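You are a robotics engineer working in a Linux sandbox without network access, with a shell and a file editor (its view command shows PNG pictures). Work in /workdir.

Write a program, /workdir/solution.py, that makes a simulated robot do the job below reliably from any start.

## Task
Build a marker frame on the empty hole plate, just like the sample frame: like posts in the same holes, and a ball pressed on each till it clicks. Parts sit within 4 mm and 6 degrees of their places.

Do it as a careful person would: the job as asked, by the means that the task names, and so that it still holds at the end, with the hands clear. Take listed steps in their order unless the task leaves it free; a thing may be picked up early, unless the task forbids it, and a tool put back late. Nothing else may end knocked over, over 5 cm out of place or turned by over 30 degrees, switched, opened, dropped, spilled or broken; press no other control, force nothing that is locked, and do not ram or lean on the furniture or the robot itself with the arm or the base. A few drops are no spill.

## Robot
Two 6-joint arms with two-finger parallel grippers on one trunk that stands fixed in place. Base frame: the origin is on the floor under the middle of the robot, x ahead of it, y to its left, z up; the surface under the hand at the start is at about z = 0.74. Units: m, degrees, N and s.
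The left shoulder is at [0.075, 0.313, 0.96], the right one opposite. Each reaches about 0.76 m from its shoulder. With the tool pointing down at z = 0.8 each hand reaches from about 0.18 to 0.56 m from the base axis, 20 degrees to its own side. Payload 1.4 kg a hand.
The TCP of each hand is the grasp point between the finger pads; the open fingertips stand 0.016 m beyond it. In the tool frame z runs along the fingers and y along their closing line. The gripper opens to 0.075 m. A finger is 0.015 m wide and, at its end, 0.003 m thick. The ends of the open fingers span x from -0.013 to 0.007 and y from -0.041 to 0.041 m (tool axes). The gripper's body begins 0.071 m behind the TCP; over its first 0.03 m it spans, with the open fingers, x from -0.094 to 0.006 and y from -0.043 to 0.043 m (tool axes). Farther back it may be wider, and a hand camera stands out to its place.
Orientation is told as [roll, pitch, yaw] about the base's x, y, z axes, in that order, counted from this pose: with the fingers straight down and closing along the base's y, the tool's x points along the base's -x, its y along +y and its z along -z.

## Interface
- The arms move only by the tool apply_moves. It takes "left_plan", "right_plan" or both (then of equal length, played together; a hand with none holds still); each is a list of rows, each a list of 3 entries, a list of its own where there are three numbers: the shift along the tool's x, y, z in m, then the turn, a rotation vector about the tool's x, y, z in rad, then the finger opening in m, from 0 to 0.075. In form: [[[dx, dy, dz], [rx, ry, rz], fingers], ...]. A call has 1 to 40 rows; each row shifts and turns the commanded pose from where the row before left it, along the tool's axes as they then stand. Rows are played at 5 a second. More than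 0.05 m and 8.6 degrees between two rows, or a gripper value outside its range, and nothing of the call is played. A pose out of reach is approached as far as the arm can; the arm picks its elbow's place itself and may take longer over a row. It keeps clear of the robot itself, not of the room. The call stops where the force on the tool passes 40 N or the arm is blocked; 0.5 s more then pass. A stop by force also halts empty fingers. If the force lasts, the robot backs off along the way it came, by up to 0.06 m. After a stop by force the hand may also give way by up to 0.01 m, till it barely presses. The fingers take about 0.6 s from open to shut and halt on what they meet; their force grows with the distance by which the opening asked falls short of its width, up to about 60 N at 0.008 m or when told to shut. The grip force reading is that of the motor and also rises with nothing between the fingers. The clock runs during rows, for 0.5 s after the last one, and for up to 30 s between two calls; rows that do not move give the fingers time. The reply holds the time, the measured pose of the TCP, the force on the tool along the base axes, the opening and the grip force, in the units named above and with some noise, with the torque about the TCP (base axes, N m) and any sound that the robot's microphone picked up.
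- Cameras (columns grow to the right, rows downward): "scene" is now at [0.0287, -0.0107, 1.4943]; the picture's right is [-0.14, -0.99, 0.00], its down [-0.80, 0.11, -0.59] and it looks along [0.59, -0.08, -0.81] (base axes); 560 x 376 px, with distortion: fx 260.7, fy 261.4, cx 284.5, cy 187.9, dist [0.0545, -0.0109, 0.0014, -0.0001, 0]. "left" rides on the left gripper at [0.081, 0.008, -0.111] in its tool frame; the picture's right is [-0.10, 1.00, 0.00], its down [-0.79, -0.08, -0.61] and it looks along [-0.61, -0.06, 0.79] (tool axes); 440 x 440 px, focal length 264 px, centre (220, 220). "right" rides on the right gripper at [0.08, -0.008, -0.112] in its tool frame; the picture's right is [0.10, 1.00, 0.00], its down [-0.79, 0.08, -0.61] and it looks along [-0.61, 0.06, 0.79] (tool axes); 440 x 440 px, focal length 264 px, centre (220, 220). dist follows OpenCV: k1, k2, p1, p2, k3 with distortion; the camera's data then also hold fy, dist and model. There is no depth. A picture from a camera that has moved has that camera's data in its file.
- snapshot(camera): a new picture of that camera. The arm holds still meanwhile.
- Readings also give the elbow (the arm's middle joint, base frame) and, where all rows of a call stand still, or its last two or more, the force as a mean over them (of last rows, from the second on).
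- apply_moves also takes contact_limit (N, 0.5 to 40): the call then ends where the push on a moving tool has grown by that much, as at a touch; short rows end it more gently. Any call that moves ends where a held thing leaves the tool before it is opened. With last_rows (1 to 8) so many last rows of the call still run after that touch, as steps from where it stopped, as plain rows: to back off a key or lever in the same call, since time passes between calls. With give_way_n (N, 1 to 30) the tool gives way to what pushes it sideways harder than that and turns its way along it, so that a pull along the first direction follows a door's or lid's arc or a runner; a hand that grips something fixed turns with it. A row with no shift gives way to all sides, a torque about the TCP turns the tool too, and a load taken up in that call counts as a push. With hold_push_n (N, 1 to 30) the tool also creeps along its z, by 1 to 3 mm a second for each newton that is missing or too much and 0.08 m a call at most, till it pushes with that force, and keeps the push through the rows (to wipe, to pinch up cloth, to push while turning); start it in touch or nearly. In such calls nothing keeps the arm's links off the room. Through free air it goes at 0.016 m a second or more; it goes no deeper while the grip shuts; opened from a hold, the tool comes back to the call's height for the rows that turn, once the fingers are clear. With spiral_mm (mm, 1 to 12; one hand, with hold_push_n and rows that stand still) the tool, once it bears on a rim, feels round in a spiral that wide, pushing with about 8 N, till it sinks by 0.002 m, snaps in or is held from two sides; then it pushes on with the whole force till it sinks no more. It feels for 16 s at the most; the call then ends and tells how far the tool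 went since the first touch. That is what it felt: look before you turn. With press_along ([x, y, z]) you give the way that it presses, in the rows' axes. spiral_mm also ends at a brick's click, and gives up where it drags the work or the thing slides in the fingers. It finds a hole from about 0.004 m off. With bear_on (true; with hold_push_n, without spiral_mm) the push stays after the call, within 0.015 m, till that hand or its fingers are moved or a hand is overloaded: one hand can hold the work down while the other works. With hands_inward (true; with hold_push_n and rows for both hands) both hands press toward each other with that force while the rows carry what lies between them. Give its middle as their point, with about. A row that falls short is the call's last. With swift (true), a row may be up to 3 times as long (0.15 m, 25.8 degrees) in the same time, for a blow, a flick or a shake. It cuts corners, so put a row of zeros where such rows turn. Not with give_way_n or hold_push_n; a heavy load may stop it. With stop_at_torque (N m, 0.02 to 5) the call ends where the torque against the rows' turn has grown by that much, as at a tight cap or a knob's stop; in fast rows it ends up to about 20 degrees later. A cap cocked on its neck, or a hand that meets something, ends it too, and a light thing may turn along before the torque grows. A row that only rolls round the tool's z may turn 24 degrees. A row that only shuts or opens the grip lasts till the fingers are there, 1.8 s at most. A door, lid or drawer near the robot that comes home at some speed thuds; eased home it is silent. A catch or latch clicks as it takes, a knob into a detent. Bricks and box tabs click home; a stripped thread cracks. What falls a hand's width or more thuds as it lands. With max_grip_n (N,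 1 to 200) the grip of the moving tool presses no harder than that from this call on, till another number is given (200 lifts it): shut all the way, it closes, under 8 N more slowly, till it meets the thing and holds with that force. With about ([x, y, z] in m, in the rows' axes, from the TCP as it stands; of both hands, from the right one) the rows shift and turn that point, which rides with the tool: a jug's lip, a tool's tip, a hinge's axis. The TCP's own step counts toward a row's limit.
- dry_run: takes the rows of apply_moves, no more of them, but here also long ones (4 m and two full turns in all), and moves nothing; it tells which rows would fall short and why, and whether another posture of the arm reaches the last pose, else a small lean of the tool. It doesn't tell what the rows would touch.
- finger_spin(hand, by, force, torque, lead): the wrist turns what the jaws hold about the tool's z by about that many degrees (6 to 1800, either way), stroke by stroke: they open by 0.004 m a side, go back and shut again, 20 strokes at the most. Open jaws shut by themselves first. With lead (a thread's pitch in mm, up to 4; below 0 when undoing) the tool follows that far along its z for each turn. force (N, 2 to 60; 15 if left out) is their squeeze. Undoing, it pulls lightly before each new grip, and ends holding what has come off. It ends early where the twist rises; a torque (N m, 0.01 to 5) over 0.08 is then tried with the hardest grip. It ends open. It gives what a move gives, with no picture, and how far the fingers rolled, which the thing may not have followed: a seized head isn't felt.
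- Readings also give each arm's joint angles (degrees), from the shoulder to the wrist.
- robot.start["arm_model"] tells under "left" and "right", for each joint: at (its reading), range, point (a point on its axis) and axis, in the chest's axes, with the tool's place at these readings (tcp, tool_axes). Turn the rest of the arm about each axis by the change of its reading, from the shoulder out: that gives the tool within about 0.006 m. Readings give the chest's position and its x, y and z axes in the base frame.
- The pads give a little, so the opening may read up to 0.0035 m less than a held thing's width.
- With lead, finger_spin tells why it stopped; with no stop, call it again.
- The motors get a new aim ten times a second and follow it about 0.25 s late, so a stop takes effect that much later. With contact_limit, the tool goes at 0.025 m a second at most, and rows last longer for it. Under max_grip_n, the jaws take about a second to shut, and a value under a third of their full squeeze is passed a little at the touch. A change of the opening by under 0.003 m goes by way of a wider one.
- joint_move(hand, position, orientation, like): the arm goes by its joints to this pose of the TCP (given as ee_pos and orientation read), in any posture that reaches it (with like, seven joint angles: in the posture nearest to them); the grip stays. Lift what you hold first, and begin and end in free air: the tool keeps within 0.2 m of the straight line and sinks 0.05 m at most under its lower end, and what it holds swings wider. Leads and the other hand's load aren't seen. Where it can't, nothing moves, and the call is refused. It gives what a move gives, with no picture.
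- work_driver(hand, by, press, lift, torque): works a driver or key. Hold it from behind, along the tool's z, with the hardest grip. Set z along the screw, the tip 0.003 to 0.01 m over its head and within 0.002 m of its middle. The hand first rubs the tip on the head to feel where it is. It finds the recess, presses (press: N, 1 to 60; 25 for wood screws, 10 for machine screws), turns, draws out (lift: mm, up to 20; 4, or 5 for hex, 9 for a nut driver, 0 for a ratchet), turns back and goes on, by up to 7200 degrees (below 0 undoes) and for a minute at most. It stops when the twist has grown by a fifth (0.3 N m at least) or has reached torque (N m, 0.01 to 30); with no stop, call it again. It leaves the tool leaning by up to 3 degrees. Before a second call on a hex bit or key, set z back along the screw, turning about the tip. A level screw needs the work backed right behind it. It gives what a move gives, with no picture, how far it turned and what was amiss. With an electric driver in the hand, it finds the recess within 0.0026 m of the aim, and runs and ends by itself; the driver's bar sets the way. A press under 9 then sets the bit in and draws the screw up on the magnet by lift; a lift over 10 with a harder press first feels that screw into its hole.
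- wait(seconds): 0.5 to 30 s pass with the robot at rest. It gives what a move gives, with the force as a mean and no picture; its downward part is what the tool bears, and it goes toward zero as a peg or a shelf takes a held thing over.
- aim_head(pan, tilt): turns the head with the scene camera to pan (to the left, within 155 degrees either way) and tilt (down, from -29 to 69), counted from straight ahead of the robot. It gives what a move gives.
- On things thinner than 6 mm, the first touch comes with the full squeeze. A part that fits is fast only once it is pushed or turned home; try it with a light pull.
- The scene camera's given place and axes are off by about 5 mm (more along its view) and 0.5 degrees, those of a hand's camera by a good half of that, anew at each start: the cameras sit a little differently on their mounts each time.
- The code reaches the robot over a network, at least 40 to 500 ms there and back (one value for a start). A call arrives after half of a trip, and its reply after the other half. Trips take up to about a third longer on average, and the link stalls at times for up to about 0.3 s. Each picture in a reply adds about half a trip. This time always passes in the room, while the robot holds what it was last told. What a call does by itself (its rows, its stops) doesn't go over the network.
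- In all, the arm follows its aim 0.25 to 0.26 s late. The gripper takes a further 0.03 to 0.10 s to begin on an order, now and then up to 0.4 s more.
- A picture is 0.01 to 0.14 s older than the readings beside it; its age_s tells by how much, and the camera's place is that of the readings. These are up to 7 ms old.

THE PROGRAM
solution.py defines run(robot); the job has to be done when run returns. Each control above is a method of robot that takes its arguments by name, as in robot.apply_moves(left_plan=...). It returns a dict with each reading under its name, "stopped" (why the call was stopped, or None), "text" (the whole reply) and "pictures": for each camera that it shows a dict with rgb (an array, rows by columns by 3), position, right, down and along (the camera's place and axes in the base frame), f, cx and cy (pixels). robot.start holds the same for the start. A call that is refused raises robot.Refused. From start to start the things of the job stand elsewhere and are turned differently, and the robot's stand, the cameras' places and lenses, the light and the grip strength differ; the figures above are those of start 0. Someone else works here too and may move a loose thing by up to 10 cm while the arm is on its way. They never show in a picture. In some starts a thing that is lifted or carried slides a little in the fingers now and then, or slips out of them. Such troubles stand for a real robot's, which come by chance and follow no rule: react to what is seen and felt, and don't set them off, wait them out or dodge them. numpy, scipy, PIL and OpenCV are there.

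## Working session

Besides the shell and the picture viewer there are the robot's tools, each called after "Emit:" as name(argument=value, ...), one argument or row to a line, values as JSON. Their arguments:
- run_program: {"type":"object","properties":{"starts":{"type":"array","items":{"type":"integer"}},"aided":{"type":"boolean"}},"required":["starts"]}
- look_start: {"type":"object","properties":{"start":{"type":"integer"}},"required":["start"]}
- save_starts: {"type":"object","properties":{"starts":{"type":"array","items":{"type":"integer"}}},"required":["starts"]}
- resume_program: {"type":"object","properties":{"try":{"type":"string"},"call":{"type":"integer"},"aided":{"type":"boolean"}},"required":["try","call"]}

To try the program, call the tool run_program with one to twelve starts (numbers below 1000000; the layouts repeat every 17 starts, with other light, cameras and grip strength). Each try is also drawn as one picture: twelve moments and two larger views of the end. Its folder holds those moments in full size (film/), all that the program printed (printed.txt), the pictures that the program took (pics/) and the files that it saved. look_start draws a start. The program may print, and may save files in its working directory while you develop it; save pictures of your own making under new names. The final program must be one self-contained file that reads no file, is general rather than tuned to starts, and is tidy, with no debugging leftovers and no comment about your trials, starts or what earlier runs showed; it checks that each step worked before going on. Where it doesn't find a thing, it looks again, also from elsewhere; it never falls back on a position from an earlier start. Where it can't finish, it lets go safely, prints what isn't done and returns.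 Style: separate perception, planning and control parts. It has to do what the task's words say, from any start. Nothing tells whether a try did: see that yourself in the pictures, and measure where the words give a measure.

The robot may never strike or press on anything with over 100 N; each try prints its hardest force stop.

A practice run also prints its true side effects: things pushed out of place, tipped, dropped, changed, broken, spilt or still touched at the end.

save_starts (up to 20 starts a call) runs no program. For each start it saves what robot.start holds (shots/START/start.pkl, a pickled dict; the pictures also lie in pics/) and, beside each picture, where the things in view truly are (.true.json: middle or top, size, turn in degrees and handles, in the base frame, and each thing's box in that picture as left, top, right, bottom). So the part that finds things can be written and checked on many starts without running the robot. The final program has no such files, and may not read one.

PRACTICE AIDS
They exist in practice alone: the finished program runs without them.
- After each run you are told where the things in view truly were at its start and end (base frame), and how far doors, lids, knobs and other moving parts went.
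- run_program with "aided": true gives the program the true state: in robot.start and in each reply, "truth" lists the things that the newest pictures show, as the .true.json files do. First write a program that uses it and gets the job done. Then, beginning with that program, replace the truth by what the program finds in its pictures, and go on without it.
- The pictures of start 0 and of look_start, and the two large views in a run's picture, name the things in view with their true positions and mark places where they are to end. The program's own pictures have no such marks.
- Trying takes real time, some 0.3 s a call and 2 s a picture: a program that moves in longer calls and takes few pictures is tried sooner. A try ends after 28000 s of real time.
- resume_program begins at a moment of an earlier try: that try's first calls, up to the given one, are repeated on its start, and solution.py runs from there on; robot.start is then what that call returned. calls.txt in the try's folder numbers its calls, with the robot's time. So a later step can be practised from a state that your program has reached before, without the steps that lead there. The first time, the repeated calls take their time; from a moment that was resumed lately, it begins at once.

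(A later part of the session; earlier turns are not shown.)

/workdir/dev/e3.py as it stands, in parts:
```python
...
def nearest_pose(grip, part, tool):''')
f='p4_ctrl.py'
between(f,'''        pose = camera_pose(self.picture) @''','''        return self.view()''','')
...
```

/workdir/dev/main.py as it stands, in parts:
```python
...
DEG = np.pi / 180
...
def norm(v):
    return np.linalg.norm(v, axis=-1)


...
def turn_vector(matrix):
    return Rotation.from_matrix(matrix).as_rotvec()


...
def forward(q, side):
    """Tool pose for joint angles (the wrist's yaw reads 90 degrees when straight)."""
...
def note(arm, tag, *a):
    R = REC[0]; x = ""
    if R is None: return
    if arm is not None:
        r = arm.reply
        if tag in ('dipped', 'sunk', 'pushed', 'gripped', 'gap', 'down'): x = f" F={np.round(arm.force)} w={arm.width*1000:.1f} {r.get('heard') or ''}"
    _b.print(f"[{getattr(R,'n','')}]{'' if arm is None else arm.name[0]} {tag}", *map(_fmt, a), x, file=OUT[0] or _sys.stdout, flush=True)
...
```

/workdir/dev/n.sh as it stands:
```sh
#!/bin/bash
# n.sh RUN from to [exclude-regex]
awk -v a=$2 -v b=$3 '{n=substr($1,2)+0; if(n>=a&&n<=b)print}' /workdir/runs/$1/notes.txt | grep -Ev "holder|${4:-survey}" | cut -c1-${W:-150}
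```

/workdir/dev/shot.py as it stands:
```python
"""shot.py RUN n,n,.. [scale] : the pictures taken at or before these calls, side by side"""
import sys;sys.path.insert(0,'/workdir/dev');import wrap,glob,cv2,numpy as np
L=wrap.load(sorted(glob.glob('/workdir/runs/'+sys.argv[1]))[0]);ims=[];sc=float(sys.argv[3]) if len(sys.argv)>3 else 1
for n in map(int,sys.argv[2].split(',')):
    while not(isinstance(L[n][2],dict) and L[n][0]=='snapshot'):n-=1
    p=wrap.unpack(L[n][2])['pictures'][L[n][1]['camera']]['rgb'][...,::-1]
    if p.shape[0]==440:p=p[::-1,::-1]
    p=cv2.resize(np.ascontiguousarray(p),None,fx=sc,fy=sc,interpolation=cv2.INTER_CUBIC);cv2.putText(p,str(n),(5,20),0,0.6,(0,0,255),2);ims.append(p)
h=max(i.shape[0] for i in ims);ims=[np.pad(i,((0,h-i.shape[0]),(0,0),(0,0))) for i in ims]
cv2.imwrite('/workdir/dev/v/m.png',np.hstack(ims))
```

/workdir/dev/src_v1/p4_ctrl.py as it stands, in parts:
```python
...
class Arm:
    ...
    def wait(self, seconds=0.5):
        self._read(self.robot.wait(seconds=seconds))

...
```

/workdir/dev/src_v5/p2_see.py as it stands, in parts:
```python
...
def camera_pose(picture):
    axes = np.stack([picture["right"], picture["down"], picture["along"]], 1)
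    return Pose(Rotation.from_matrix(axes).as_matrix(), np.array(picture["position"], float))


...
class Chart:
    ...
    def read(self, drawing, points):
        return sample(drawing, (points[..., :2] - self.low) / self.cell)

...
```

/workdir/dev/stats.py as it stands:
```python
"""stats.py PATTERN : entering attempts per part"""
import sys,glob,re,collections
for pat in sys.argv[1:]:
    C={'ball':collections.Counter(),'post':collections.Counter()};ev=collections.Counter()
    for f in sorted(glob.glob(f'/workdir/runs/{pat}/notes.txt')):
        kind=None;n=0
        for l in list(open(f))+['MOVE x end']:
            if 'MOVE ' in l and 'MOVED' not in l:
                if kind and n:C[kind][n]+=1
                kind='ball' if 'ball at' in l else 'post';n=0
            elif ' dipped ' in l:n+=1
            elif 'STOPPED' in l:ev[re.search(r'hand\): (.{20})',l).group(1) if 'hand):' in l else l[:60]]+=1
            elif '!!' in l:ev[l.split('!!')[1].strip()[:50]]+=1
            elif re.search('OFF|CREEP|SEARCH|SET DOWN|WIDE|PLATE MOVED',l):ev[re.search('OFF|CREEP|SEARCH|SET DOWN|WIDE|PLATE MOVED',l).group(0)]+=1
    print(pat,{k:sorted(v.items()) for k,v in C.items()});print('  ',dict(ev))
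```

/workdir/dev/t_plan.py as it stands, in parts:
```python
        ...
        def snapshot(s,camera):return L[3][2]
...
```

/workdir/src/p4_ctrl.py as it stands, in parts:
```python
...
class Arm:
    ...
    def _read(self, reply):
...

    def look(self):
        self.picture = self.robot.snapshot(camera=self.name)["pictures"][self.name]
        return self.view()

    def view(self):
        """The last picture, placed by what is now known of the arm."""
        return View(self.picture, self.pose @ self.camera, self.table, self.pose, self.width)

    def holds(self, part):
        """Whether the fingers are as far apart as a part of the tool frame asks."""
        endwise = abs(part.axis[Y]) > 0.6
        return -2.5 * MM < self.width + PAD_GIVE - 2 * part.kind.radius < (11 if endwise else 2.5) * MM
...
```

```bash
cd /workdir; python3 - <<'E'
import sys;sys.path.insert(0,'dev');from ed import *
sub('p4_ctrl.py','''    def look(self):
        self.picture = self.robot.snapshot(camera=self.name)["pictures"][self.name]
        return self.view()
''','''    def look(self):
        """Take a picture; again if its camera data show that the arm has crept since it was read."""
        for _ in range(3):
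            self.picture = self.robot.snapshot(camera=self.name)["pictures"][self.name]
            expected = forward(self.q, self.side) @ self.given_camera
            if norm(turn_vector(camera_pose(self.picture).rot @ expected.rot.T)) < 0.27 * DEG:
                break
            note(self, "CREPT")  # dbg
            self._read(self.robot.wait(seconds=0.5))
        return self.view()
''')
E
bash dev/build.sh; python3 dev/final.py; sed -n 305,470p src/p2_see.py
```

```text
2545 lines; longest 118
    limit = np.mean(shades) if len(shades) == 2 else 0.62
    return [Pose(pose.rot, view.at_height(pose.pos, HOLE_HOLDER_Z if shade < limit else PEG_HOLDER_Z))
            for pose, shade in zip(poses, shades)]


def find_bulky_things(view):
    """Large coloured patches, as (pose of the highest that their top may be, half size)."""
    chart = Chart(view, WORK_AREA[0], WORK_AREA[1] + [0.3, 0.4], 3 * MM, TABLE_Z)
    found = []
    for colour in ("red", "yellow", "blue"):
        mask = (chart.draw(view.likeness[colour]) > 0.2).astype(np.uint8)
        mask = cv2.morphologyEx(mask, cv2.MORPH_CLOSE, np.ones((5, 5)))
        mask = cv2.morphologyEx(mask, cv2.MORPH_OPEN, np.ones((9, 9)))
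        for contour in cv2.findContours(mask, cv2.RETR_EXTERNAL, cv2.CHAIN_APPROX_SIMPLE)[0]:
            middle, size, angle = cv2.minAreaRect(contour)
            half = np.array(size) * chart.cell / 2
            if half.prod() > (20 * MM) ** 2:
                height = np.clip(3 * half.min() - 70 * MM, 5 * MM, 0.4)
                place = chart.low + np.array(middle) * chart.cell
                found.append((level_pose(*place, TABLE_Z + height, angle * DEG), half))
    return found


# =============================================================================
# Perception: posts, balls and fingertips
# =============================================================================

BEVEL = 0.4 * MM        # how much its rounded rims shorten a post's outline
COLOUR_FRINGE = 0.7     # pixels by which colour fades out inside an outline
GLOW = 0.1              # pixels by which a pale ball looks larger than it is


def silhouette_scores(view, kind, middles, axes, likeness):
    """For many placements of a part: its colour within the outline, less that round it."""
    rays = unit(middles - view.eye)
    slant = dot(axes, rays)[:, None]
    lengthwise = unit(axes - rays * slant + 1e-6)
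    crosswise = np.cross(rays, lengthwise) * kind.radius
    if kind is BALL:
        half_length = kind.radius
        circle = heading(np.arange(10) * 36 * DEG)[:, :2]
        inside, outside = np.vstack([0.3 * circle[::2], 0.75 * circle]), 1.35 * circle
    else:
        half_length = kind.body / 2 * np.sqrt(1 - slant ** 2) + kind.radius * np.abs(slant)
        inside = grid_of(np.linspace(-0.8, 0.8, 6), [-0.55, 0, 0.55])
        outside = np.vstack([grid_of([-0.5, 0, 0.5], [-1.6, 1.6]), grid_of([-1.25, 1.25], [-0.4, 0.4])])

    def mean_at(pattern):
        points = (middles[:, None] + (lengthwise * half_length)[:, None] * pattern[:, :1]
                  + crosswise[:, None] * pattern[:, 1:])
        return sample(likeness, view.project(points)).mean(1)

    return mean_at(inside) - 0.6 * mean_at(outside)


def spot_part(view, kind, seed, reach, step, support, likeness):
    """How a part best stands, and a post best lies, near the line of sight through seed.

    Returns (score, part) for each, the better first.
    """
    floor = support(view.at_height(seed, PLATE_Z + kind.body / 2))
    shifts = np.pad(grid_of(*[spread(reach, step)] * 2), ((0, 0), (0, 1)))

    def best(axis, z, bonus=0.0):
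        middles = view.at_height(seed, z) + shifts
        scores = silhouette_scores(view, kind, middles, np.broadcast_to(axis, middles.shape), likeness)
        return scores.max() + bonus, Part(kind, middles[scores.argmax()] - axis * kind.body / 2, axis)

    if kind is BALL:
        return [best(UP, floor + BALL.below)]
    standing = best(UP, max(floor, TABLE_Z + kind.below) + kind.body / 2, 0.1)
    lying = max((best(axis, floor + kind.radius) for axis in heading(np.arange(0, 180, 12) * DEG)), key=score_of)
    return sorted([standing, lying], key=score_of, reverse=True)


def paint_out(view, likeness, part, grow):
    """Remove a part's outline from a colour map, so that it is not found again."""
    ends = view.project(np.array([part.origin, part.at(part.kind.body)]))
    depth = dot(part.middle - view.eye, view.camera.rot[:, Z])
    width = 2 * part.kind.radius * view.focal[0] / max(depth, 0.05) + 2 * grow
    start, end = (tuple(int(v) for v in np.clip(np.round(16 * p), -1e5, 1e5)) for p in ends)
    cv2.line(likeness, start, end, 0.0, int(np.ceil(width)), cv2.LINE_8, 4)


def likeness_without(view, kind, known):
    likeness = view.likeness[kind.colour].copy()
    for part in known:
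        if part.kind is kind:
            paint_out(view, likeness, part, 1.5)
    return likeness


def spot_parts(view, kind, support, known):
    """All that looks like a part of this kind, with scores, other than those known."""
    likeness = likeness_without(view, kind, known)
    chart = Chart(view, *WORK_AREA, 2 * MM, PLATE_Z + kind.body / 2)
    blur = 0.6 * kind.radius / chart.cell
    untried = chart.shown.copy()
    found = []
    for _ in range(40):
        drawing = chart.draw(likeness)
        blobs = (cv2.GaussianBlur(drawing, (0, 0), blur)
                 - cv2.GaussianBlur(drawing, (0, 0), 3 * blur)) * untried
        if blobs.max() < 0.17:
            break
        seed = chart.points[np.unravel_index(blobs.argmax(), blobs.shape)]
        score, part = spot_part(view, kind, seed, 8 * MM + kind.body / 2, 1.5 * MM, support, likeness)[0]
        untried[norm(chart.points - seed) < 2 * kind.radius] = 0
        if score > 0.45:
            found.append((score, part))
            paint_out(view, likeness, part, 1.5)
    return found


def arc(centre, radius, toward, sideways, angles):
    """Points and tangents of a circle, the angles counted from the direction toward."""
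    cos, sin = np.cos(angles)[:, None], np.sin(angles)[:, None]
    return centre + radius * (cos * toward + sin * sideways), cos * sideways - sin * toward


def cylinder_outline(eye, part, low, high, radius):
    """The two sides of a cylinder on the part's axis, and a maker of arcs round it."""
    offset = eye - part.origin
    level = offset - dot(offset, part.axis) * part.axis
    toward = unit(level + 1e-9)
    sideways = np.cross(part.axis, toward)
    edge = np.arccos(min(radius / norm(level), 0.9))
    heights = np.linspace(low + 2 * MM, high - 2 * MM, 4 + int((high - low) / (8 * MM)))
    feet = arc(part.origin, radius, toward, sideways, np.array([-edge, edge]))[0]
    points = (feet[:, None] + heights[:, None] * part.axis).reshape(-1, 3)

    def rim(height, far, angles, rim_radius=radius):
        return arc(part.at(height), rim_radius, -toward if far else toward, sideways,
                   np.array(angles) * DEG)

    return (points, np.broadcast_to(part.axis, points.shape)), rim


def outline(eye, part, viewpoint):
    """The edges of a part as (contrast, points, tangents, a point on their bright side).

    Which edges there are follows from viewpoint, the eye's height along the part's axis.
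    """
    kind = part.kind
    whole, flanks = np.linspace(-65, 65, 11), [-70, -56, -42, 42, 56, 70]
    if kind is BALL:
        ray = part.origin - eye
        shrink = kind.radius / norm(ray)
        limb = arc(part.origin - unit(ray) * kind.radius * shrink,
                   kind.radius * np.sqrt(1 - shrink ** 2), *across(unit(ray)),
                   np.arange(40) * 9 * DEG)
        neck = -np.sqrt(kind.radius ** 2 - SOCKET_RADIUS ** 2)
        sides, rim = cylinder_outline(eye, part, -kind.below, neck, SOCKET_RADIUS)
        inner = part.at((neck - kind.below) / 2)
        return [("any", *limb, part.origin), ("dark", *sides, inner),
                ("dark", *rim(-kind.below, viewpoint < -kind.below, whole), inner),
                ("dark", *rim(neck, False, whole[2:-2]), part.at(-2 * kind.below))]
    sides, rim = cylinder_outline(eye, part, 0, kind.body, kind.radius)
    over, under = viewpoint > kind.body, viewpoint < 0
    pieces = [(*sides, part.middle),
              (*rim(BEVEL, under, flanks if under else whole), part.middle),
              (*rim(kind.body - BEVEL, over, flanks if over else whole), part.middle)]
    return [(kind.colour, *piece) for piece in pieces]


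def clear_of_itself(eye, part, contrast, points):
```

Emit:
run_program(
  starts=[100,101,102,103,104,105,106,107,108,109,110,111],
  aided=true,
)

```text
start 100: the program ran to its end; ended at 1037 s after 503 calls; force stops 0; side effects: none; picture: runs/028_start100/film.png
truly, at the start (base frame, m): hole plate middle [0.494, 0.068, 0.75], turned 31.0 degrees; short post middle [0.521, 0.367, 0.765], turned -33.0 degrees; short post middle [0.349, 0.298, 0.765], turned -138.0 degrees; medium post middle [0.464, 0.277, 0.779], turned -90.0 degrees; medium post middle [0.514, 0.319, 0.779], turned -90.0 degrees; long post middle [0.514, 0.235, 0.788], turned -90.0 degrees; long post middle [0.514, 0.277, 0.788], turned -90.0 degrees; marker ball middle [0.642, -0.109, 0.756], turned 10.0 degrees; marker ball middle [0.592, -0.248, 0.756], turned 68.0 degrees; marker ball middle [0.644, -0.166, 0.756], turned -92.0 degrees; marker ball middle [0.402, -0.145, 0.756], turned 133.0 degrees; marker ball middle [0.614, -0.086, 0.754], turned -94.0 degrees; marker ball middle [0.461, -0.096, 0.756], turned 130.0 degrees; post holder middle [0.489, 0.277, 0.75], turned -90.0 degrees; ball holder middle [0.525, -0.14, 0.748], turned -90.0 degrees
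truly, at the end (base frame, m): hole plate middle [0.494, 0.068, 0.75], turned 31.0 degrees; short post middle [0.456, -0.008, 0.77], turned -135.0 degrees; short post middle [0.585, 0.068, 0.77], turned -131.0 degrees; medium post middle [0.474, 0.061, 0.779], turned -113.0 degrees; medium post middle [0.534, 0.155, 0.779], turned -96.0 degrees; long post middle [0.405, 0.078, 0.788], turned -73.0 degrees; long post middle [0.491, 0.129, 0.788], turned -72.0 degrees; marker ball middle [0.474, 0.061, 0.82], turned 52.0 degrees; marker ball middle [0.405, 0.078, 0.838], turned 111.0 degrees; marker ball middle [0.585, 0.069, 0.802], turned -59.0 degrees; marker ball middle [0.534, 0.155, 0.82], turned -179.0 degrees; marker ball middle [0.491, 0.129, 0.838], turned 3.0 degrees; marker ball middle [0.456, -0.008, 0.802], turned 166.0 degrees; post holder middle [0.489, 0.277, 0.75], turned -90.0 degrees; ball holder middle [0.525, -0.14, 0.748], turned -90.0 degrees
[244] !! the ball is not where it was
[345] !! the ball is not where it was
[405] !! the ball is not where it was
[415] !! the ball is not where it was
[503] !! The frame is complete.

start 101: the program ran to its end; ended at 818 s after 406 calls; force stops 0; side effects: none; picture: runs/028_start101/film.png
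truly, at the start (base frame, m): hole plate middle [0.534, 0.016, 0.75], turned -90.0 degrees; short post middle [0.662, 0.21, 0.765], turned 54.0 degrees; short post middle [0.421, 0.077, 0.765], turned 17.0 degrees; medium post middle [0.488, 0.234, 0.779], turned -91.0 degrees; medium post middle [0.538, 0.275, 0.779], turned -91.0 degrees; long post middle [0.537, 0.191, 0.788], turned -91.0 degrees; long post middle [0.538, 0.233, 0.788], turned -91.0 degrees; marker ball middle [0.432, -0.217, 0.756], turned 124.0 degrees; marker ball middle [0.617, -0.163, 0.756], turned -156.0 degrees; marker ball middle [0.631, -0.291, 0.756], turned -158.0 degrees; marker ball middle [0.467, -0.358, 0.756], turned -176.0 degrees; marker ball middle [0.615, -0.344, 0.756], turned 165.0 degrees; marker ball middle [0.452, -0.285, 0.756], turned 22.0 degrees; post holder middle [0.513, 0.234, 0.75], turned -91.0 degrees; ball holder middle [0.525, -0.24, 0.748], turned -90.0 degrees
truly, at the end (base frame, m): hole plate middle [0.534, 0.016, 0.75], turned -90.0 degrees; short post middle [0.489, -0.064, 0.77], turned 18.0 degrees; short post middle [0.488, 0.086, 0.77], turned 23.0 degrees; medium post middle [0.538, 0.037, 0.779], turned -114.0 degrees; medium post middle [0.589, -0.063, 0.779], turned -90.0 degrees; long post middle [0.588, 0.087, 0.788], turned -102.0 degrees; long post middle [0.588, -0.013, 0.788], turned -79.0 degrees; marker ball middle [0.588, 0.087, 0.838], turned 155.0 degrees; marker ball middle [0.589, -0.063, 0.82], turned -138.0 degrees; marker ball middle [0.538, 0.037, 0.82], turned -124.0 degrees; marker ball middle [0.589, -0.013, 0.838], turned -122.0 degrees; marker ball middle [0.488, 0.086, 0.802], turned -170.0 degrees; marker ball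 middle [0.489, -0.064, 0.802], turned 51.0 degrees; post holder middle [0.513, 0.234, 0.75], turned -91.0 degrees; ball holder middle [0.525, -0.24, 0.748], turned -90.0 degrees
[406] !! The frame is complete.

start 102: the program ran to its end; ended at 966 s after 509 calls; force stops 0; side effects: none; picture: runs/028_start102/film.png
truly, at the start (base frame, m): hole plate middle [0.501, 0.048, 0.75], turned -36.0 degrees; short post middle [0.348, 0.238, 0.765], turned -143.0 degrees; short post middle [0.47, 0.349, 0.765], turned -22.0 degrees; medium post middle [0.473, 0.251, 0.779], turned -87.0 degrees; long post middle [0.525, 0.211, 0.788], turned -87.0 degrees; long post middle [0.523, 0.253, 0.788], turned -87.0 degrees; marker ball middle [0.408, -0.104, 0.756], turned 20.0 degrees; marker ball middle [0.518, -0.107, 0.756], turned -175.0 degrees; marker ball middle [0.636, -0.2, 0.756], turned 129.0 degrees; marker ball middle [0.409, -0.27, 0.756], turned -151.0 degrees; marker ball middle [0.532, -0.297, 0.756], turned -126.0 degrees; marker ball middle [0.431, -0.174, 0.756], turned -30.0 degrees; post holder middle [0.498, 0.252, 0.75], turned -87.0 degrees; ball holder middle [0.525, -0.19, 0.748], turned -90.0 degrees
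truly, at the end (base frame, m): hole plate middle [0.501, 0.048, 0.75], turned -36.0 degrees; short post middle [0.538, -0.036, 0.77], turned -167.0 degrees; short post middle [0.417, 0.053, 0.77], turned -64.0 degrees; medium post middle [0.486, 0.064, 0.779], turned -110.0 degrees; medium post middle [0.597, 0.045, 0.779], turned -93.0 degrees; long post middle [0.475, 0.133, 0.788], turned -65.0 degrees; long post middle [0.556, 0.075, 0.788], turned -104.0 degrees; marker ball middle [0.556, 0.075, 0.838], turned 45.0 degrees; marker ball middle [0.538, -0.036, 0.802], turned 136.0 degrees; marker ball middle [0.475, 0.133, 0.838], turned 165.0 degrees; marker ball middle [0.417, 0.053, 0.802], turned -110.0 degrees; marker ball middle [0.487, 0.064, 0.82], turned -85.0 degrees; marker ball middle [0.597, 0.045, 0.82], turned -37.0 degrees; post holder middle [0.497, 0.252, 0.75], turned -87.0 degrees; ball holder middle [0.525, -0.19, 0.748], turned -90.0 degrees
[67] !! the plate is not where it was
[105] !! the plate is not where it was
[293] !! the ball is not where it was
[509] !! The frame is complete.

start 103: the program ran to its end; ended at 986 s after 511 calls; force stops 0; side effects: none; picture: runs/028_start103/film.png
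truly, at the start (base frame, m): hole plate middle [0.435, -0.064, 0.75], turned 37.0 degrees; short post middle [0.339, 0.226, 0.765], turned -83.0 degrees; short post middle [0.695, 0.077, 0.765], turned 48.0 degrees; medium post middle [0.499, 0.182, 0.779], turned -79.0 degrees; medium post middle [0.54, 0.232, 0.779], turned -79.0 degrees; long post middle [0.555, 0.15, 0.788], turned -79.0 degrees; long post middle [0.548, 0.191, 0.788], turned -79.0 degrees; marker ball middle [0.409, -0.234, 0.756], turned 143.0 degrees; marker ball middle [0.614, 0.007, 0.756], turned 144.0 degrees; marker ball middle [0.642, -0.282, 0.756], turned -94.0 degrees; marker ball middle [0.427, -0.373, 0.756], turned 178.0 degrees; marker ball middle [0.483, -0.352, 0.768], turned 137.0 degrees; marker ball middle [0.52, -0.195, 0.755], turned 61.0 degrees; ball holder middle [0.509, -0.293, 0.748], turned -96.0 degrees; post holder middle [0.523, 0.186, 0.75], turned -79.0 degrees
truly, at the end (base frame, m): hole plate middle [0.435, -0.064, 0.75], turned 37.0 degrees; short post middle [0.406, -0.144, 0.77], turned -96.0 degrees; short post middle [0.526, -0.054, 0.77], turned 25.0 degrees; medium post middle [0.466, 0.026, 0.779], turned -114.0 degrees; medium post middle [0.416, -0.074, 0.779], turned -122.0 degrees; long post middle [0.346, -0.064, 0.788], turned -114.0 degrees; long post middle [0.426, -0.004, 0.788], turned -67.0 degrees; marker ball middle [0.346, -0.064, 0.838], turned 129.0 degrees; marker ball middle [0.526, -0.054, 0.802], turned 138.0 degrees; marker ball middle [0.466, 0.026, 0.82], turned -35.0 degrees; marker ball middle [0.406, -0.144, 0.802], turned -139.0 degrees; marker ball middle [0.416, -0.074, 0.82], turned 137.0 degrees; marker ball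 middle [0.426, -0.004, 0.838], turned 82.0 degrees; ball holder middle [0.509, -0.293, 0.748], turned -96.0 degrees; post holder middle [0.523, 0.186, 0.75], turned -79.0 degrees
[313] !! the ball has moved
[511] !! The frame is complete.

start 104: the program ran to its end; ended at 683 s after 384 calls; force stops 0; side effects: none; picture: runs/028_start104/film.png
truly, at the start (base frame, m): hole plate middle [0.395, 0.0, 0.75], turned 173.0 degrees; short post middle [0.57, 0.095, 0.765], turned -63.0 degrees; short post middle [0.389, 0.15, 0.765], turned -135.0 degrees; medium post middle [0.404, 0.254, 0.779], turned -65.0 degrees; medium post middle [0.432, 0.313, 0.779], turned -65.0 degrees; long post middle [0.467, 0.237, 0.788], turned -65.0 degrees; long post middle [0.449, 0.275, 0.788], turned -65.0 degrees; marker ball middle [0.618, -0.139, 0.756], turned -52.0 degrees; marker ball middle [0.446, -0.214, 0.756], turned 100.0 degrees; marker ball middle [0.509, -0.316, 0.756], turned 146.0 degrees; marker ball middle [0.49, 0.125, 0.756], turned -116.0 degrees; marker ball middle [0.627, 0.025, 0.756], turned 179.0 degrees; marker ball middle [0.574, -0.276, 0.756], turned 61.0 degrees; post holder middle [0.427, 0.264, 0.75], turned -65.0 degrees; ball holder middle [0.525, -0.19, 0.748], turned -90.0 degrees
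truly, at the end (base frame, m): hole plate middle [0.395, 0.0, 0.75], turned 173.0 degrees; short post middle [0.471, 0.036, 0.77], turned -70.0 degrees; short post middle [0.322, 0.055, 0.77], turned -153.0 degrees; medium post middle [0.415, -0.007, 0.779], turned -100.0 degrees; medium post middle [0.309, -0.044, 0.779], turned 165.0 degrees; long post middle [0.359, -0.05, 0.788], turned -90.0 degrees; long post middle [0.458, -0.063, 0.788], turned -107.0 degrees; marker ball middle [0.458, -0.063, 0.838], turned -41.0 degrees; marker ball middle [0.359, -0.05, 0.838], turned 124.0 degrees; marker ball middle [0.415, -0.007, 0.82], turned -178.0 degrees; marker ball middle [0.309, -0.044, 0.82], turned -140.0 degrees; marker ball middle [0.471, 0.036, 0.802], turned 161.0 degrees; marker ball middle [0.323, 0.055, 0.802], turned 145.0 degrees; post holder middle [0.426, 0.264, 0.75], turned -65.0 degrees; ball holder middle [0.525, -0.19, 0.748], turned -90.0 degrees
[384] !! The frame is complete.

start 105: the program ran to its end; ended at 878 s after 449 calls; force stops 0; side effects: none; picture: runs/028_start105/film.png
truly, at the start (base frame, m): hole plate middle [0.406, -0.125, 0.75], turned -14.0 degrees; short post middle [0.559, -0.111, 0.765], turned -168.0 degrees; short post middle [0.573, 0.086, 0.765], turned 152.0 degrees; medium post middle [0.406, 0.101, 0.779], turned -98.0 degrees; medium post middle [0.461, 0.136, 0.779], turned -98.0 degrees; long post middle [0.449, 0.052, 0.788], turned -98.0 degrees; long post middle [0.455, 0.094, 0.788], turned -98.0 degrees; marker ball middle [0.636, -0.067, 0.756], turned 159.0 degrees; marker ball middle [0.608, -0.431, 0.756], turned 103.0 degrees; marker ball middle [0.454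, -0.274, 0.756], turned 67.0 degrees; marker ball middle [0.433, -0.402, 0.756], turned 163.0 degrees; marker ball middle [0.603, -0.013, 0.756], turned 148.0 degrees; marker ball middle [0.666, -0.185, 0.751], turned -1.0 degrees; ball holder middle [0.579, -0.33, 0.748], turned -80.0 degrees; post holder middle [0.431, 0.098, 0.75], turned -98.0 degrees
truly, at the end (base frame, m): hole plate middle [0.406, -0.125, 0.75], turned -14.0 degrees; short post middle [0.472, -0.188, 0.77], turned -168.0 degrees; short post middle [0.326, -0.153, 0.77], turned 134.0 degrees; medium post middle [0.495, -0.091, 0.779], turned -104.0 degrees; medium post middle [0.387, -0.116, 0.779], turned -116.0 degrees; long post middle [0.35, -0.056, 0.788], turned -94.0 degrees; long post middle [0.447, -0.079, 0.788], turned -87.0 degrees; marker ball middle [0.387, -0.116, 0.82], turned 154.0 degrees; marker ball middle [0.495, -0.091, 0.82], turned 140.0 degrees; marker ball middle [0.35, -0.056, 0.838], turned 104.0 degrees; marker ball middle [0.472, -0.188, 0.802], turned -167.0 degrees; marker ball middle [0.447, -0.08, 0.838], turned 135.0 degrees; marker ball middle [0.326, -0.153, 0.802], turned -3.0 degrees; ball holder middle [0.579, -0.33, 0.748], turned -80.0 degrees; post holder middle [0.431, 0.098, 0.75], turned -98.0 degrees
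[449] !! The frame is complete.

start 106: the program ran to its end; ended at 926 s after 514 calls; force stops 0; side effects: none; picture: runs/028_start106/film.png
truly, at the start (base frame, m): hole plate middle [0.658, 0.059, 0.75], turned 95.0 degrees; short post middle [0.578, 0.273, 0.765], turned 83.0 degrees; short post middle [0.539, 0.285, 0.765], turned 159.0 degrees; medium post middle [0.425, 0.261, 0.779], turned -77.0 degrees; medium post middle [0.464, 0.314, 0.779], turned -77.0 degrees; long post middle [0.483, 0.232, 0.788], turned -77.0 degrees; long post middle [0.474, 0.273, 0.788], turned -77.0 degrees; marker ball middle [0.459, -0.132, 0.768], turned 74.0 degrees; marker ball middle [0.583, -0.235, 0.756], turned -31.0 degrees; marker ball middle [0.465, -0.004, 0.756], turned 177.0 degrees; marker ball middle [0.686, -0.18, 0.756], turned 92.0 degrees; marker ball middle [0.482, -0.224, 0.756], turned -28.0 degrees; marker ball middle [0.512, -0.267, 0.756], turned 97.0 degrees; post holder middle [0.449, 0.267, 0.75], turned -77.0 degrees
truly, at the end (base frame, m): hole plate middle [0.637, 0.054, 0.75], turned 90.0 degrees; short post middle [0.684, -0.017, 0.77], turned -6.0 degrees; short post middle [0.683, 0.133, 0.77], turned 155.0 degrees; medium post middle [0.634, 0.033, 0.779], turned -93.0 degrees; medium post middle [0.583, 0.132, 0.779], turned -35.0 degrees; long post middle [0.583, 0.082, 0.788], turned -90.0 degrees; long post middle [0.584, -0.018, 0.788], turned -77.0 degrees; marker ball middle [0.684, -0.017, 0.802], turned 98.0 degrees; marker ball middle [0.583, 0.082, 0.838], turned 3.0 degrees; marker ball middle [0.583, 0.132, 0.82], turned -176.0 degrees; marker ball middle [0.634, 0.033, 0.82],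 turned 99.0 degrees; marker ball middle [0.683, 0.133, 0.802], turned 3.0 degrees; marker ball middle [0.584, -0.018, 0.838], turned 130.0 degrees; post holder middle [0.449, 0.267, 0.75], turned -77.0 degrees; ball holder middle [0.503, -0.122, 0.748], turned -85.0 degrees
[265] !! the short post has slipped out
[470] !! the ball is not where it was
[514] !! The frame is complete.

start 107: the program ran to its end; ended at 736 s after 404 calls; force stops 0; side effects: none; picture: runs/028_start107/film.png
truly, at the start (base frame, m): hole plate middle [0.531, 0.088, 0.75], turned -85.0 degrees; short post middle [0.657, 0.112, 0.765], turned 112.0 degrees; short post middle [0.489, 0.421, 0.765], turned 137.0 degrees; medium post middle [0.437, 0.329, 0.779], turned -108.0 degrees; medium post middle [0.498, 0.354, 0.779], turned -108.0 degrees; long post middle [0.472, 0.274, 0.788], turned -108.0 degrees; long post middle [0.485, 0.314, 0.788], turned -108.0 degrees; marker ball middle [0.429, -0.232, 0.768], turned -157.0 degrees; marker ball middle [0.491, -0.281, 0.756], turned 158.0 degrees; marker ball middle [0.416, 0.091, 0.756], turned 83.0 degrees; marker ball middle [0.405, -0.035, 0.751], turned -79.0 degrees; marker ball middle [0.629, -0.154, 0.756], turned -169.0 degrees; ball holder middle [0.434, -0.17, 0.748], turned -82.0 degrees; post holder middle [0.461, 0.321, 0.75], turned -108.0 degrees
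truly, at the end (base frame, m): hole plate middle [0.531, 0.088, 0.75], turned -85.0 degrees; short post middle [0.492, 0.006, 0.77], turned 100.0 degrees; short post middle [0.479, 0.155, 0.77], turned 100.0 degrees; medium post middle [0.591, 0.014, 0.779], turned -142.0 degrees; medium post middle [0.533, 0.109, 0.779], turned -132.0 degrees; long post middle [0.587, 0.064, 0.788], turned -155.0 degrees; long post middle [0.579, 0.163, 0.788], turned -149.0 degrees; marker ball middle [0.492, 0.006, 0.802], turned -132.0 degrees; marker ball middle [0.591, 0.014, 0.82], turned -80.0 degrees; marker ball middle [0.587, 0.064, 0.838], turned -154.0 degrees; marker ball middle [0.533, 0.109, 0.82], turned 94.0 degrees; marker ball middle [0.579, 0.163, 0.838], turned 57.0 degrees; marker ball middle [0.479, 0.155, 0.802], turned -138.0 degrees; post holder middle [0.461, 0.321, 0.75], turned -108.0 degrees; ball holder middle [0.434, -0.17, 0.748], turned -82.0 degrees
[404] !! The frame is complete.

start 108: the program ran to its end; ended at 966 s after 522 calls; force stops 1, the hardest at 40 N; side effects: none; picture: runs/028_start108/film.png
truly, at the start (base frame, m): hole plate middle [0.555, 0.048, 0.75], turned -95.0 degrees; short post middle [0.62, 0.238, 0.765], turned 6.0 degrees; short post middle [0.408, 0.008, 0.765], turned 49.0 degrees; medium post middle [0.472, 0.288, 0.779], turned -74.0 degrees; medium post middle [0.508, 0.342, 0.779], turned -74.0 degrees; long post middle [0.532, 0.261, 0.788], turned -74.0 degrees; long post middle [0.52, 0.301, 0.788], turned -74.0 degrees; marker ball middle [0.43, 0.166, 0.756], turned 20.0 degrees; marker ball middle [0.487, -0.288, 0.756], turned 118.0 degrees; marker ball middle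 [0.555, -0.268, 0.756], turned 105.0 degrees; marker ball middle [0.401, 0.066, 0.756], turned -26.0 degrees; marker ball middle [0.538, -0.133, 0.768], turned 93.0 degrees; marker ball middle [0.622, -0.127, 0.756], turned -178.0 degrees; post holder middle [0.496, 0.294, 0.75], turned -74.0 degrees; ball holder middle [0.525, -0.19, 0.748], turned -90.0 degrees
truly, at the end (base frame, m): hole plate middle [0.555, 0.048, 0.75], turned -95.0 degrees; short post middle [0.502, -0.027, 0.77], turned -25.0 degrees; short post middle [0.515, 0.123, 0.77], turned -162.0 degrees; medium post middle [0.561, 0.068, 0.779], turned -98.0 degrees; medium post middle [0.602, -0.036, 0.779], turned -86.0 degrees; long post middle [0.615, 0.114, 0.788], turned -92.0 degrees; long post middle [0.606, 0.014, 0.788], turned -79.0 degrees; marker ball middle [0.561, 0.068, 0.82], turned 16.0 degrees; marker ball middle [0.606, 0.014, 0.838], turned 142.0 degrees; marker ball middle [0.502, -0.027, 0.802], turned 63.0 degrees; marker ball middle [0.515, 0.123, 0.802], turned -13.0 degrees; marker ball middle [0.602, -0.036, 0.82], turned 82.0 degrees; marker ball middle [0.615, 0.114, 0.838], turned -158.0 degrees; post holder middle [0.496, 0.295, 0.75], turned -74.0 degrees; ball holder middle [0.525, -0.19, 0.748], turned -90.0 degrees
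[123] !! the short post has slipped out
[265] !! the right arm was stopped: stopped in row 9 (right hand): the force on the tool passed its limit at 40 N (the readings are from after the stop); the commanded pose is now the measured one
[339] !! the fingers missed the ball
[522] !! The frame is complete.

start 109: the program ran to its end; ended at 1107 s after 513 calls; force stops 0; side effects: none; picture: runs/028_start109/film.png
truly, at the start (base frame, m): hole plate middle [0.431, 0.03, 0.75], turned -178.0 degrees; short post middle [0.405, 0.277, 0.765], turned 18.0 degrees; short post middle [0.448, 0.299, 0.765], turned -92.0 degrees; medium post middle [0.524, 0.222, 0.779], turned -115.0 degrees; medium post middle [0.587, 0.24, 0.779], turned -115.0 degrees; long post middle [0.552, 0.163, 0.788], turned -115.0 degrees; long post middle [0.569, 0.202, 0.788], turned -115.0 degrees; marker ball middle [0.487, -0.056, 0.752], turned 81.0 degrees; marker ball middle [0.525, -0.106, 0.756], turned 104.0 degrees; marker ball middle [0.586, -0.145, 0.756], turned 75.0 degrees; marker ball middle [0.618, -0.288, 0.756], turned 50.0 degrees; marker ball middle [0.636, -0.232, 0.756], turned -62.0 degrees; marker ball middle [0.346, -0.119, 0.756], turned -1.0 degrees; post holder middle [0.546, 0.212, 0.75], turned -115.0 degrees; ball holder middle [0.419, -0.14, 0.748], turned -81.0 degrees
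truly, at the end (base frame, m): hole plate middle [0.431, 0.03, 0.75], turned -178.0 degrees; short post middle [0.5, 0.079, 0.77], turned -5.0 degrees; short post middle [0.35, 0.073, 0.77], turned -111.0 degrees; medium post middle [0.354, -0.027, 0.779], turned -139.0 degrees; medium post middle [0.452, 0.027, 0.779], turned -138.0 degrees; long post middle [0.503, -0.021, 0.788], turned 174.0 degrees; long post middle [0.403, -0.025, 0.788], turned -175.0 degrees; marker ball middle [0.5, 0.079, 0.802], turned -104.0 degrees; marker ball middle [0.354, -0.027, 0.82], turned 116.0 degrees; marker ball middle [0.404, -0.025, 0.838], turned 93.0 degrees; marker ball middle [0.452, 0.027, 0.82], turned 80.0 degrees; marker ball middle [0.503, -0.021, 0.838], turned -38.0 degrees; marker ball middle [0.35, 0.073, 0.802], turned 40.0 degrees; ball holder middle [0.419, -0.14, 0.748], turned -81.0 degrees; post holder middle [0.546, 0.213, 0.75], turned -115.0 degrees
[236] !! the ball is not where it was
[384] !! the ball is not where it was
[394] !! the ball is not where it was
[513] !! The frame is complete.

start 110: the program ran to its end; ended at 752 s after 386 calls; force stops 0; side effects: none; picture: runs/028_start110/film.png
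truly, at the start (base frame, m): hole plate middle [0.546, -0.042, 0.75], turned -91.0 degrees; short post middle [0.44, 0.317, 0.765], turned -148.0 degrees; short post middle [0.402, 0.329, 0.765], turned 112.0 degrees; medium post middle [0.474, 0.198, 0.779], turned -122.0 degrees; medium post middle [0.539, 0.207, 0.779], turned -122.0 degrees; long post middle [0.494, 0.135, 0.788], turned -122.0 degrees; long post middle [0.517, 0.171, 0.788], turned -122.0 degrees; marker ball middle [0.419, -0.054, 0.756], turned -118.0 degrees; marker ball middle [0.435, -0.255, 0.756], turned -164.0 degrees; marker ball middle [0.626, -0.274, 0.756], turned 155.0 degrees; marker ball middle [0.564, -0.375, 0.756], turned -124.0 degrees; marker ball middle [0.447, -0.19, 0.756], turned -54.0 degrees; marker ball middle [0.521, -0.249, 0.768], turned -68.0 degrees; post holder middle [0.495, 0.184, 0.75], turned -122.0 degrees; ball holder middle [0.535, -0.263, 0.748], turned -92.0 degrees
truly, at the end (base frame, m): hole plate middle [0.546, -0.042, 0.75], turned -91.0 degrees; short post middle [0.501, 0.03, 0.77], turned 175.0 degrees; short post middle [0.498, -0.12, 0.77], turned 59.0 degrees; medium post middle [0.598, -0.122, 0.779], turned -146.0 degrees; medium post middle [0.55, -0.021, 0.779], turned -145.0 degrees; long post middle [0.599, -0.072, 0.788], turned -157.0 degrees; long post middle [0.601, 0.028, 0.788], turned -163.0 degrees; marker ball middle [0.501, 0.03, 0.802], turned -111.0 degrees; marker ball middle [0.601, 0.028, 0.838], turned -132.0 degrees; marker ball middle [0.598, -0.122, 0.82], turned 178.0 degrees; marker ball middle [0.55, -0.021, 0.82], turned -88.0 degrees; marker ball middle [0.499, -0.12, 0.802], turned -48.0 degrees; marker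 ball middle [0.599, -0.072, 0.838], turned -26.0 degrees; ball holder middle [0.535, -0.263, 0.748], turned -92.0 degrees; post holder middle [0.495, 0.184, 0.75], turned -122.0 degrees
[239] !! the ball has moved
[386] !! The frame is complete.

start 111: the program ran to its end; ended at 1014 s after 495 calls; force stops 0; side effects: none; picture: runs/028_start111/film.png
truly, at the start (base frame, m): hole plate middle [0.459, 0.076, 0.75], turned 0.0 degrees; short post middle [0.657, 0.291, 0.765], turned -54.0 degrees; short post middle [0.689, 0.188, 0.765], turned 109.0 degrees; medium post middle [0.515, 0.251, 0.779], turned -85.0 degrees; medium post middle [0.561, 0.297, 0.779], turned -85.0 degrees; long post middle [0.568, 0.213, 0.788], turned -85.0 degrees; long post middle [0.564, 0.255, 0.788], turned -85.0 degrees; marker ball middle [0.438, -0.306, 0.756], turned 91.0 degrees; marker ball middle [0.44, -0.18, 0.756], turned -43.0 degrees; marker ball middle [0.558, -0.314, 0.756], turned 87.0 degrees; marker ball middle [0.56, -0.212, 0.751], turned 119.0 degrees; marker ball middle [0.644, 0.007, 0.756], turned 94.0 degrees; marker ball middle [0.413, -0.038, 0.756], turned -121.0 degrees; ball holder middle [0.513, -0.161, 0.748], turned -114.0 degrees; post holder middle [0.54, 0.253, 0.75], turned -85.0 degrees
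truly, at the end (base frame, m): hole plate middle [0.459, 0.076, 0.75], turned 0.0 degrees; short post middle [0.538, 0.029, 0.77], turned -89.0 degrees; short post middle [0.388, 0.029, 0.77], turned 102.0 degrees; medium post middle [0.438, 0.08, 0.779], turned -108.0 degrees; medium post middle [0.538, 0.129, 0.779], turned -37.0 degrees; long post middle [0.388, 0.13, 0.788], turned -103.0 degrees; long post middle [0.488, 0.129, 0.788], turned -62.0 degrees; marker ball middle [0.488, 0.129, 0.838], turned 151.0 degrees; marker ball middle [0.388, 0.029, 0.802], turned 23.0 degrees; marker ball middle [0.389, 0.13, 0.838], turned 159.0 degrees; marker ball middle [0.438, 0.079, 0.82], turned -155.0 degrees; marker ball middle [0.538, 0.029, 0.802], turned 100.0 degrees; marker ball middle [0.538, 0.129, 0.82], turned -92.0 degrees; post holder middle [0.539, 0.253, 0.75], turned -85.0 degrees; ball holder middle [0.513, -0.161, 0.748], turned -114.0 degrees
[278] !! the medium post at B2 does not show
[315] !! the long post at C3 does not show
[495] !! The frame is complete.
```

```bash
cd /workdir; cp dev/final_solution.py dev/fallback_028.py; python3 dev/stats.py '028_*'; W=150 bash dev/n.sh 028_start102 53 110 'steer|settle|survey|inspect|study'; echo; W=150 bash dev/n.sh 028_start111 266 279 'steer|settle|survey'; W=150 bash dev/n.sh 028_start111 303 316 'steer|settle|survey'
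```

```text
028_* {'ball': [(1, 67), (2, 4), (4, 1)], 'post': [(1, 69), (2, 2)]}
   {'OFF': 9, 'WIDE': 3, 'the ball is not where it was': 9, 'the arm was blocked;': 20, 'SEARCH': 2, 'CREEP': 5, 'SET DOWN': 19, 'The frame is complete.': 12, 'the plate is not where it was': 2, 'PLATE MOVED': 4, 'the ball has moved': 2, 'the short post has slipped out': 2, 'the force on the too': 1, 'the right arm was stopped: stopped in row 9 (right': 1, 'the fingers missed the ball': 1, 'the medium post at B2 does not show': 1, 'the long post at C3 does not show': 1}
[57] MOVE 1 m@[519.9 293.8 760. ] medium post at D3 36.00 2.79 True None 
[61]l at 0.97 m@[520.9 293.  760. ] [-0.39  0.26  0.29] 
[63]l at 0.97 m@[520.9 293.6 760. ] [-0.22  0.15  0.16] 
[63]l gripping [19.96 -0.4  33.75] [-0.59 -0.   -0.81] 
[64]l gripped  F=[ 1. -0.  0.] w=11.5 
[67]l plate not seen 
[67] refit 0.95 
[67]l held [ 0.24 -0.29  0.06] size cue z 1.24 view 54.01 
[67] !! the plate is not where it was
[72]l SET DOWN m@[380. 320. 755.] 0.00 
[74] refit 1.00 
[74]l held [-0.02  0.02 -0.01] size cue z 1.67 view 53.70 
[75]l down [ 5.76 -0.24 -0.16]  F=[-1.  0.  4.] w=11.5 
[83]l plate 12 [-20.15  -2.86  -0.25] [ 0.02  0.05 -0.12] 
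[85]l plate 10 [-0.62 -0.76  0.21] [-0.04 -0.01 -0.17] 
[89]r plate 12 [ 0.18 -0.29 -0.27] [-0.08 -0.03 -0.02] 
[91]r plate 12 [ 0.88 -1.01 -0.08] [ 0.03  0.05 -0.13] 
[94] PLATE MOVED [11.77  1.35  0.  ] -0.30 
[94] MOVE 1 m@[380. 320. 755.] medium post at D3 48.00 17.09 True None 
[98]l at 0.86 m@[393.8 323.1 755. ] [-2.43 -0.4   0.88] 
[101]l at 0.86 m@[393.7 323.3 755. ] [-2.36 -0.4   0.87] 
[101]l gripping [24.26  0.31 29.15] [-0.75 -0.   -0.66] 
[102]l gripped  F=[ 1. -0. -0.] w=11.5 
[105]l plate not seen 
[105] refit 0.84 
[105]l held [-0.39 -0.05 -0.12] size cue z -0.64 view 64.42 
[105] !! the plate is not where it was
[110]l SET DOWN m@[420. 180. 755.] 0.00 

[268] PLATE MOVED [-1.32 -1.99  0.  ] 178.39 
[268] MOVE -1 b@[ 436. -308.  760.] ball at B2 30.00 2.10 True None 
[270] study 1.00 0.79 b@[ 444.1 -304.8  760. ] 
[272]r at 0.72 b@[ 445.8 -304.9  760. ] [-1.78 -0.09  0.77] 
[274]r at 0.76 b@[ 445.9 -304.9  760. ] [-1.79 -0.09  0.78] 
[274]r gripping [-3.47 -0.15  3.36] [-0.5  -0.   -0.87] 
[275]r gripped  F=[-1. -0. -1.] w=22.9 
[278]r plate not seen 
[278] refit 0.79 
[278]r held [-0.16 -0.04 -0.09] size cue z -0.67 view 59.01 
[278] post 0.00 [0. 0. 0.] 
[278] !! the medium post at B2 does not show
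[305] MOVE -1 b@[ 558.  -317.5  760. ] ball at C3 20.00 0.85 True None 
[307] study 1.00 0.78 b@[ 565.1 -312.   760. ] 
[309]r at 0.71 b@[ 567.3 -312.7  760. ] [-1.66 -0.09  1.09] 
[311]r at 0.67 b@[ 567.3 -312.7  760. ] [-1.68 -0.09  1.11] 
[311]r gripping [-3.43 -0.27  3.06] [-0.34 -0.01 -0.94] 
[312]r gripped  F=[ 0. -0. -1.] w=22.9 
[315]r plate not seen 
[315] refit 0.81 
[315]r held [1.23 0.14 0.7 ] size cue z 4.10 view 49.64 
[315] post 0.21 [ 1.04  1.14 -0.  ] 
[315] !! the long post at C3 does not show
```

```bash
cd /workdir; python3 dev/shot.py 028_start102 67,105 1; cp dev/v/m.png dev/v/a.png; python3 dev/shot.py 028_start111 278,315 1; python3 -c "
import cv2,numpy as np
cv2.imwrite('/workdir/dev/v/m.png',np.hstack([cv2.imread('/workdir/dev/v/a.png'),cv2.imread('/workdir/dev/v/m.png')]))"
```

```text
(no output)
```

View /workdir/dev/v/m.png

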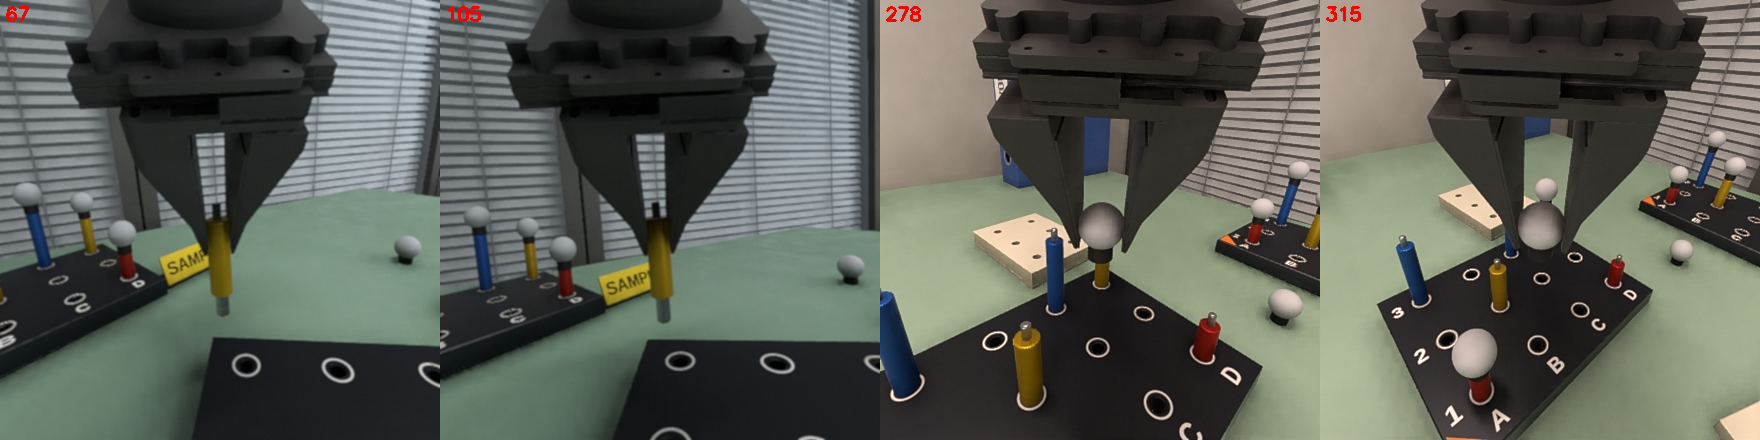

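```bash
cd /workdir; W=150 bash dev/n.sh 028_start102 0 57 'steer|settle|inspect|study'; W=150 bash dev/n.sh 028_start102 110 175 'steer|settle|inspect|study|refit|held| at |grip|truth|survey'; grep "PLATE MOVED" runs/028*/notes.txt;  python3 dev/shot.py 028_start111 268 2
```

```text
[10] survey 2 s@[348.7 223.5 755. ] s@[472.1 334.8 755. ] m@[475.5 236.5 760. ] m@[523.  280.5 760. ] l@[529.  240.5 760. ] l@[528.  196.5 760. ] b@[ 
[12]l shift [ 1.21 -0.15 -3.79] 
[14]l shift [ 1.2  -0.15 -3.66] 
[18]r shift [-1.86 -1.67  1.8 ] 
[20]r shift [-1.85 -1.63  1.89] 
[24]l plate 12 [-6.33 10.73  2.22] [-1.8   0.1   1.26] 
[26]l plate 9 [-0.2   0.23  0.98] [-0.13 -0.19 -0.17] 
[28]l plate 11 [ 0.17 -1.38  0.73] [-0.11 -0.07 -0.07] 
[30]l plate 10 [-2.49 -0.65 -0.15] [-0.21  0.24 -0.17] 
[32]l plate 11 [0.51 0.3  0.11] [ 0.01 -0.02  0.11] 
[34]l plate 11 [ 0.27 -0.58  0.53] [-0.11 -0.01  0.11] 
[38]r plate 8 [-33.6  -56.08  -7.42] [-2.18  3.78 -2.42] 
[40]r plate 12 [31.66 38.55 -0.31] [-0.65  0.33  0.21] 
[42]r plate 9 [-1.25 -1.37 -0.81] [ 0.03  0.16 -0.04] 
[44]r plate 12 [-0.08  0.76  0.32] [-0.02 -0.08  0.05] 
[46]r plate 11 [-0.07 -0.16  0.3 ] [ 0.14 -0.05 -0.01] 
[48]r plate 12 [ 0.04 -1.3  -0.29] [ 0.    0.04 -0.07] 
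[51] survey 2 s@[348.7 223.5 755. ] s@[472.1 334.8 755. ] m@[475.5 236.5 760. ] m@[523.  280.5 760. ] l@[528. 240. 760.] l@[528.  196.5 760. ] b@[ 642
[51] head shift [13.27 17.52  0.  ] 
[52] survey 2 s@[362.7 241.5 755. ] s@[484.6 351.3 755. ] m@[536.5 298.  760. ] m@[489.5 254.5 760. ] l@[541.5 258.  760. ] l@[542.  214.5 760. ] b@[ 
[52] MOVE 1 m@[536.5 298.  760. ] medium post at D3 33.00 3.36 True None 
[57] survey 2 m@[519.9 293.8 760. ] s@[362.7 241.5 755. ] s@[484.6 351.3 755. ] m@[489.5 254.5 760. ] l@[542. 258. 760.] l@[542.  214.5 760. ] b@[ 654
[57] MOVE 1 m@[519.9 293.8 760. ] medium post at D3 36.00 2.79 True None 
[110]l SET DOWN m@[420. 180. 755.] 0.00 
[113]l down [ 4.03 -0.66  0.22]  F=[-0.  1.  0.] w=11.4 
[121]l plate 12 [-11.15  -0.77   0.21] [ 0.05 -0.04  0.41] 
[123]l plate 10 [-0.87 -0.91  0.28] [-0.06 -0.02 -0.2 ] 
[127]r plate 12 [-0.37 -0.7  -0.11] [-0.02 -0.03 -0.06] 
[129]r plate 12 [2.63 0.7  1.52] [ 0.03 -0.03 -0.06] 
[142]l plate 9 [-1.05 -0.69 -0.2 ] [-0.05  0.03 -0.03] 
[144]l plate 8 [-0.31 -0.33  0.19] [-0.04  0.   -0.01] 
[147]l plate 8 [0.09 0.51 0.11] [-0.02  0.    0.08] 
[148]l dipped [ -0.34   0.34 -15.7 ]  F=[-0. -1. -2.] w=11.4 
[149]l plate 6 [-0.17  0.98  0.16] [0.   0.13 0.08] 
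[149]l gap [ 0.17 -0.44 -0.75]  F=[-0. -1. -2.] w=11.4 
[151]l pushed 4 [-1.14 -0.28 -2.45]  F=[0. 0. 7.] w=11.4 
[152]l plate 6 [-1.19  0.1  -1.81] [ 0.12  0.2  -0.04] 
[152]l gap [ 0.23 -0.56 -0.86]  F=[0. 0. 7.] w=11.4 
[167]l plate 10 [-0.23  0.32  0.02] [ 0.04  0.03 -0.01] 
[169]l plate 9 [0.36 1.05 0.  ] [ 0.02 -0.    0.1 ] 
[172]l plate 9 [0.87 1.74 0.22] [ 0.01 -0.01  0.23] 
[173]l dipped [ -0.53   0.31 -13.92]  F=[-1.  0.  0.] w=11.4 
[174]l plate 8 [0.4  1.77 0.07] [0.03 0.1  0.22] 
[174]l gap [-0.09 -0.11  1.25]  F=[-1.  0.  0.] w=11.4 
runs/028_start102/notes.txt:[94] PLATE MOVED [11.77  1.35  0.  ] -0.30 
runs/028_start106/notes.txt:[131] PLATE MOVED [16.16 18.13  0.  ] -5.16 
runs/028_start111/notes.txt:[268] PLATE MOVED [-1.32 -1.99  0.  ] 178.39 
runs/028_start111/notes.txt:[330] PLATE MOVED [3. 2. 0.] -178.50 
```

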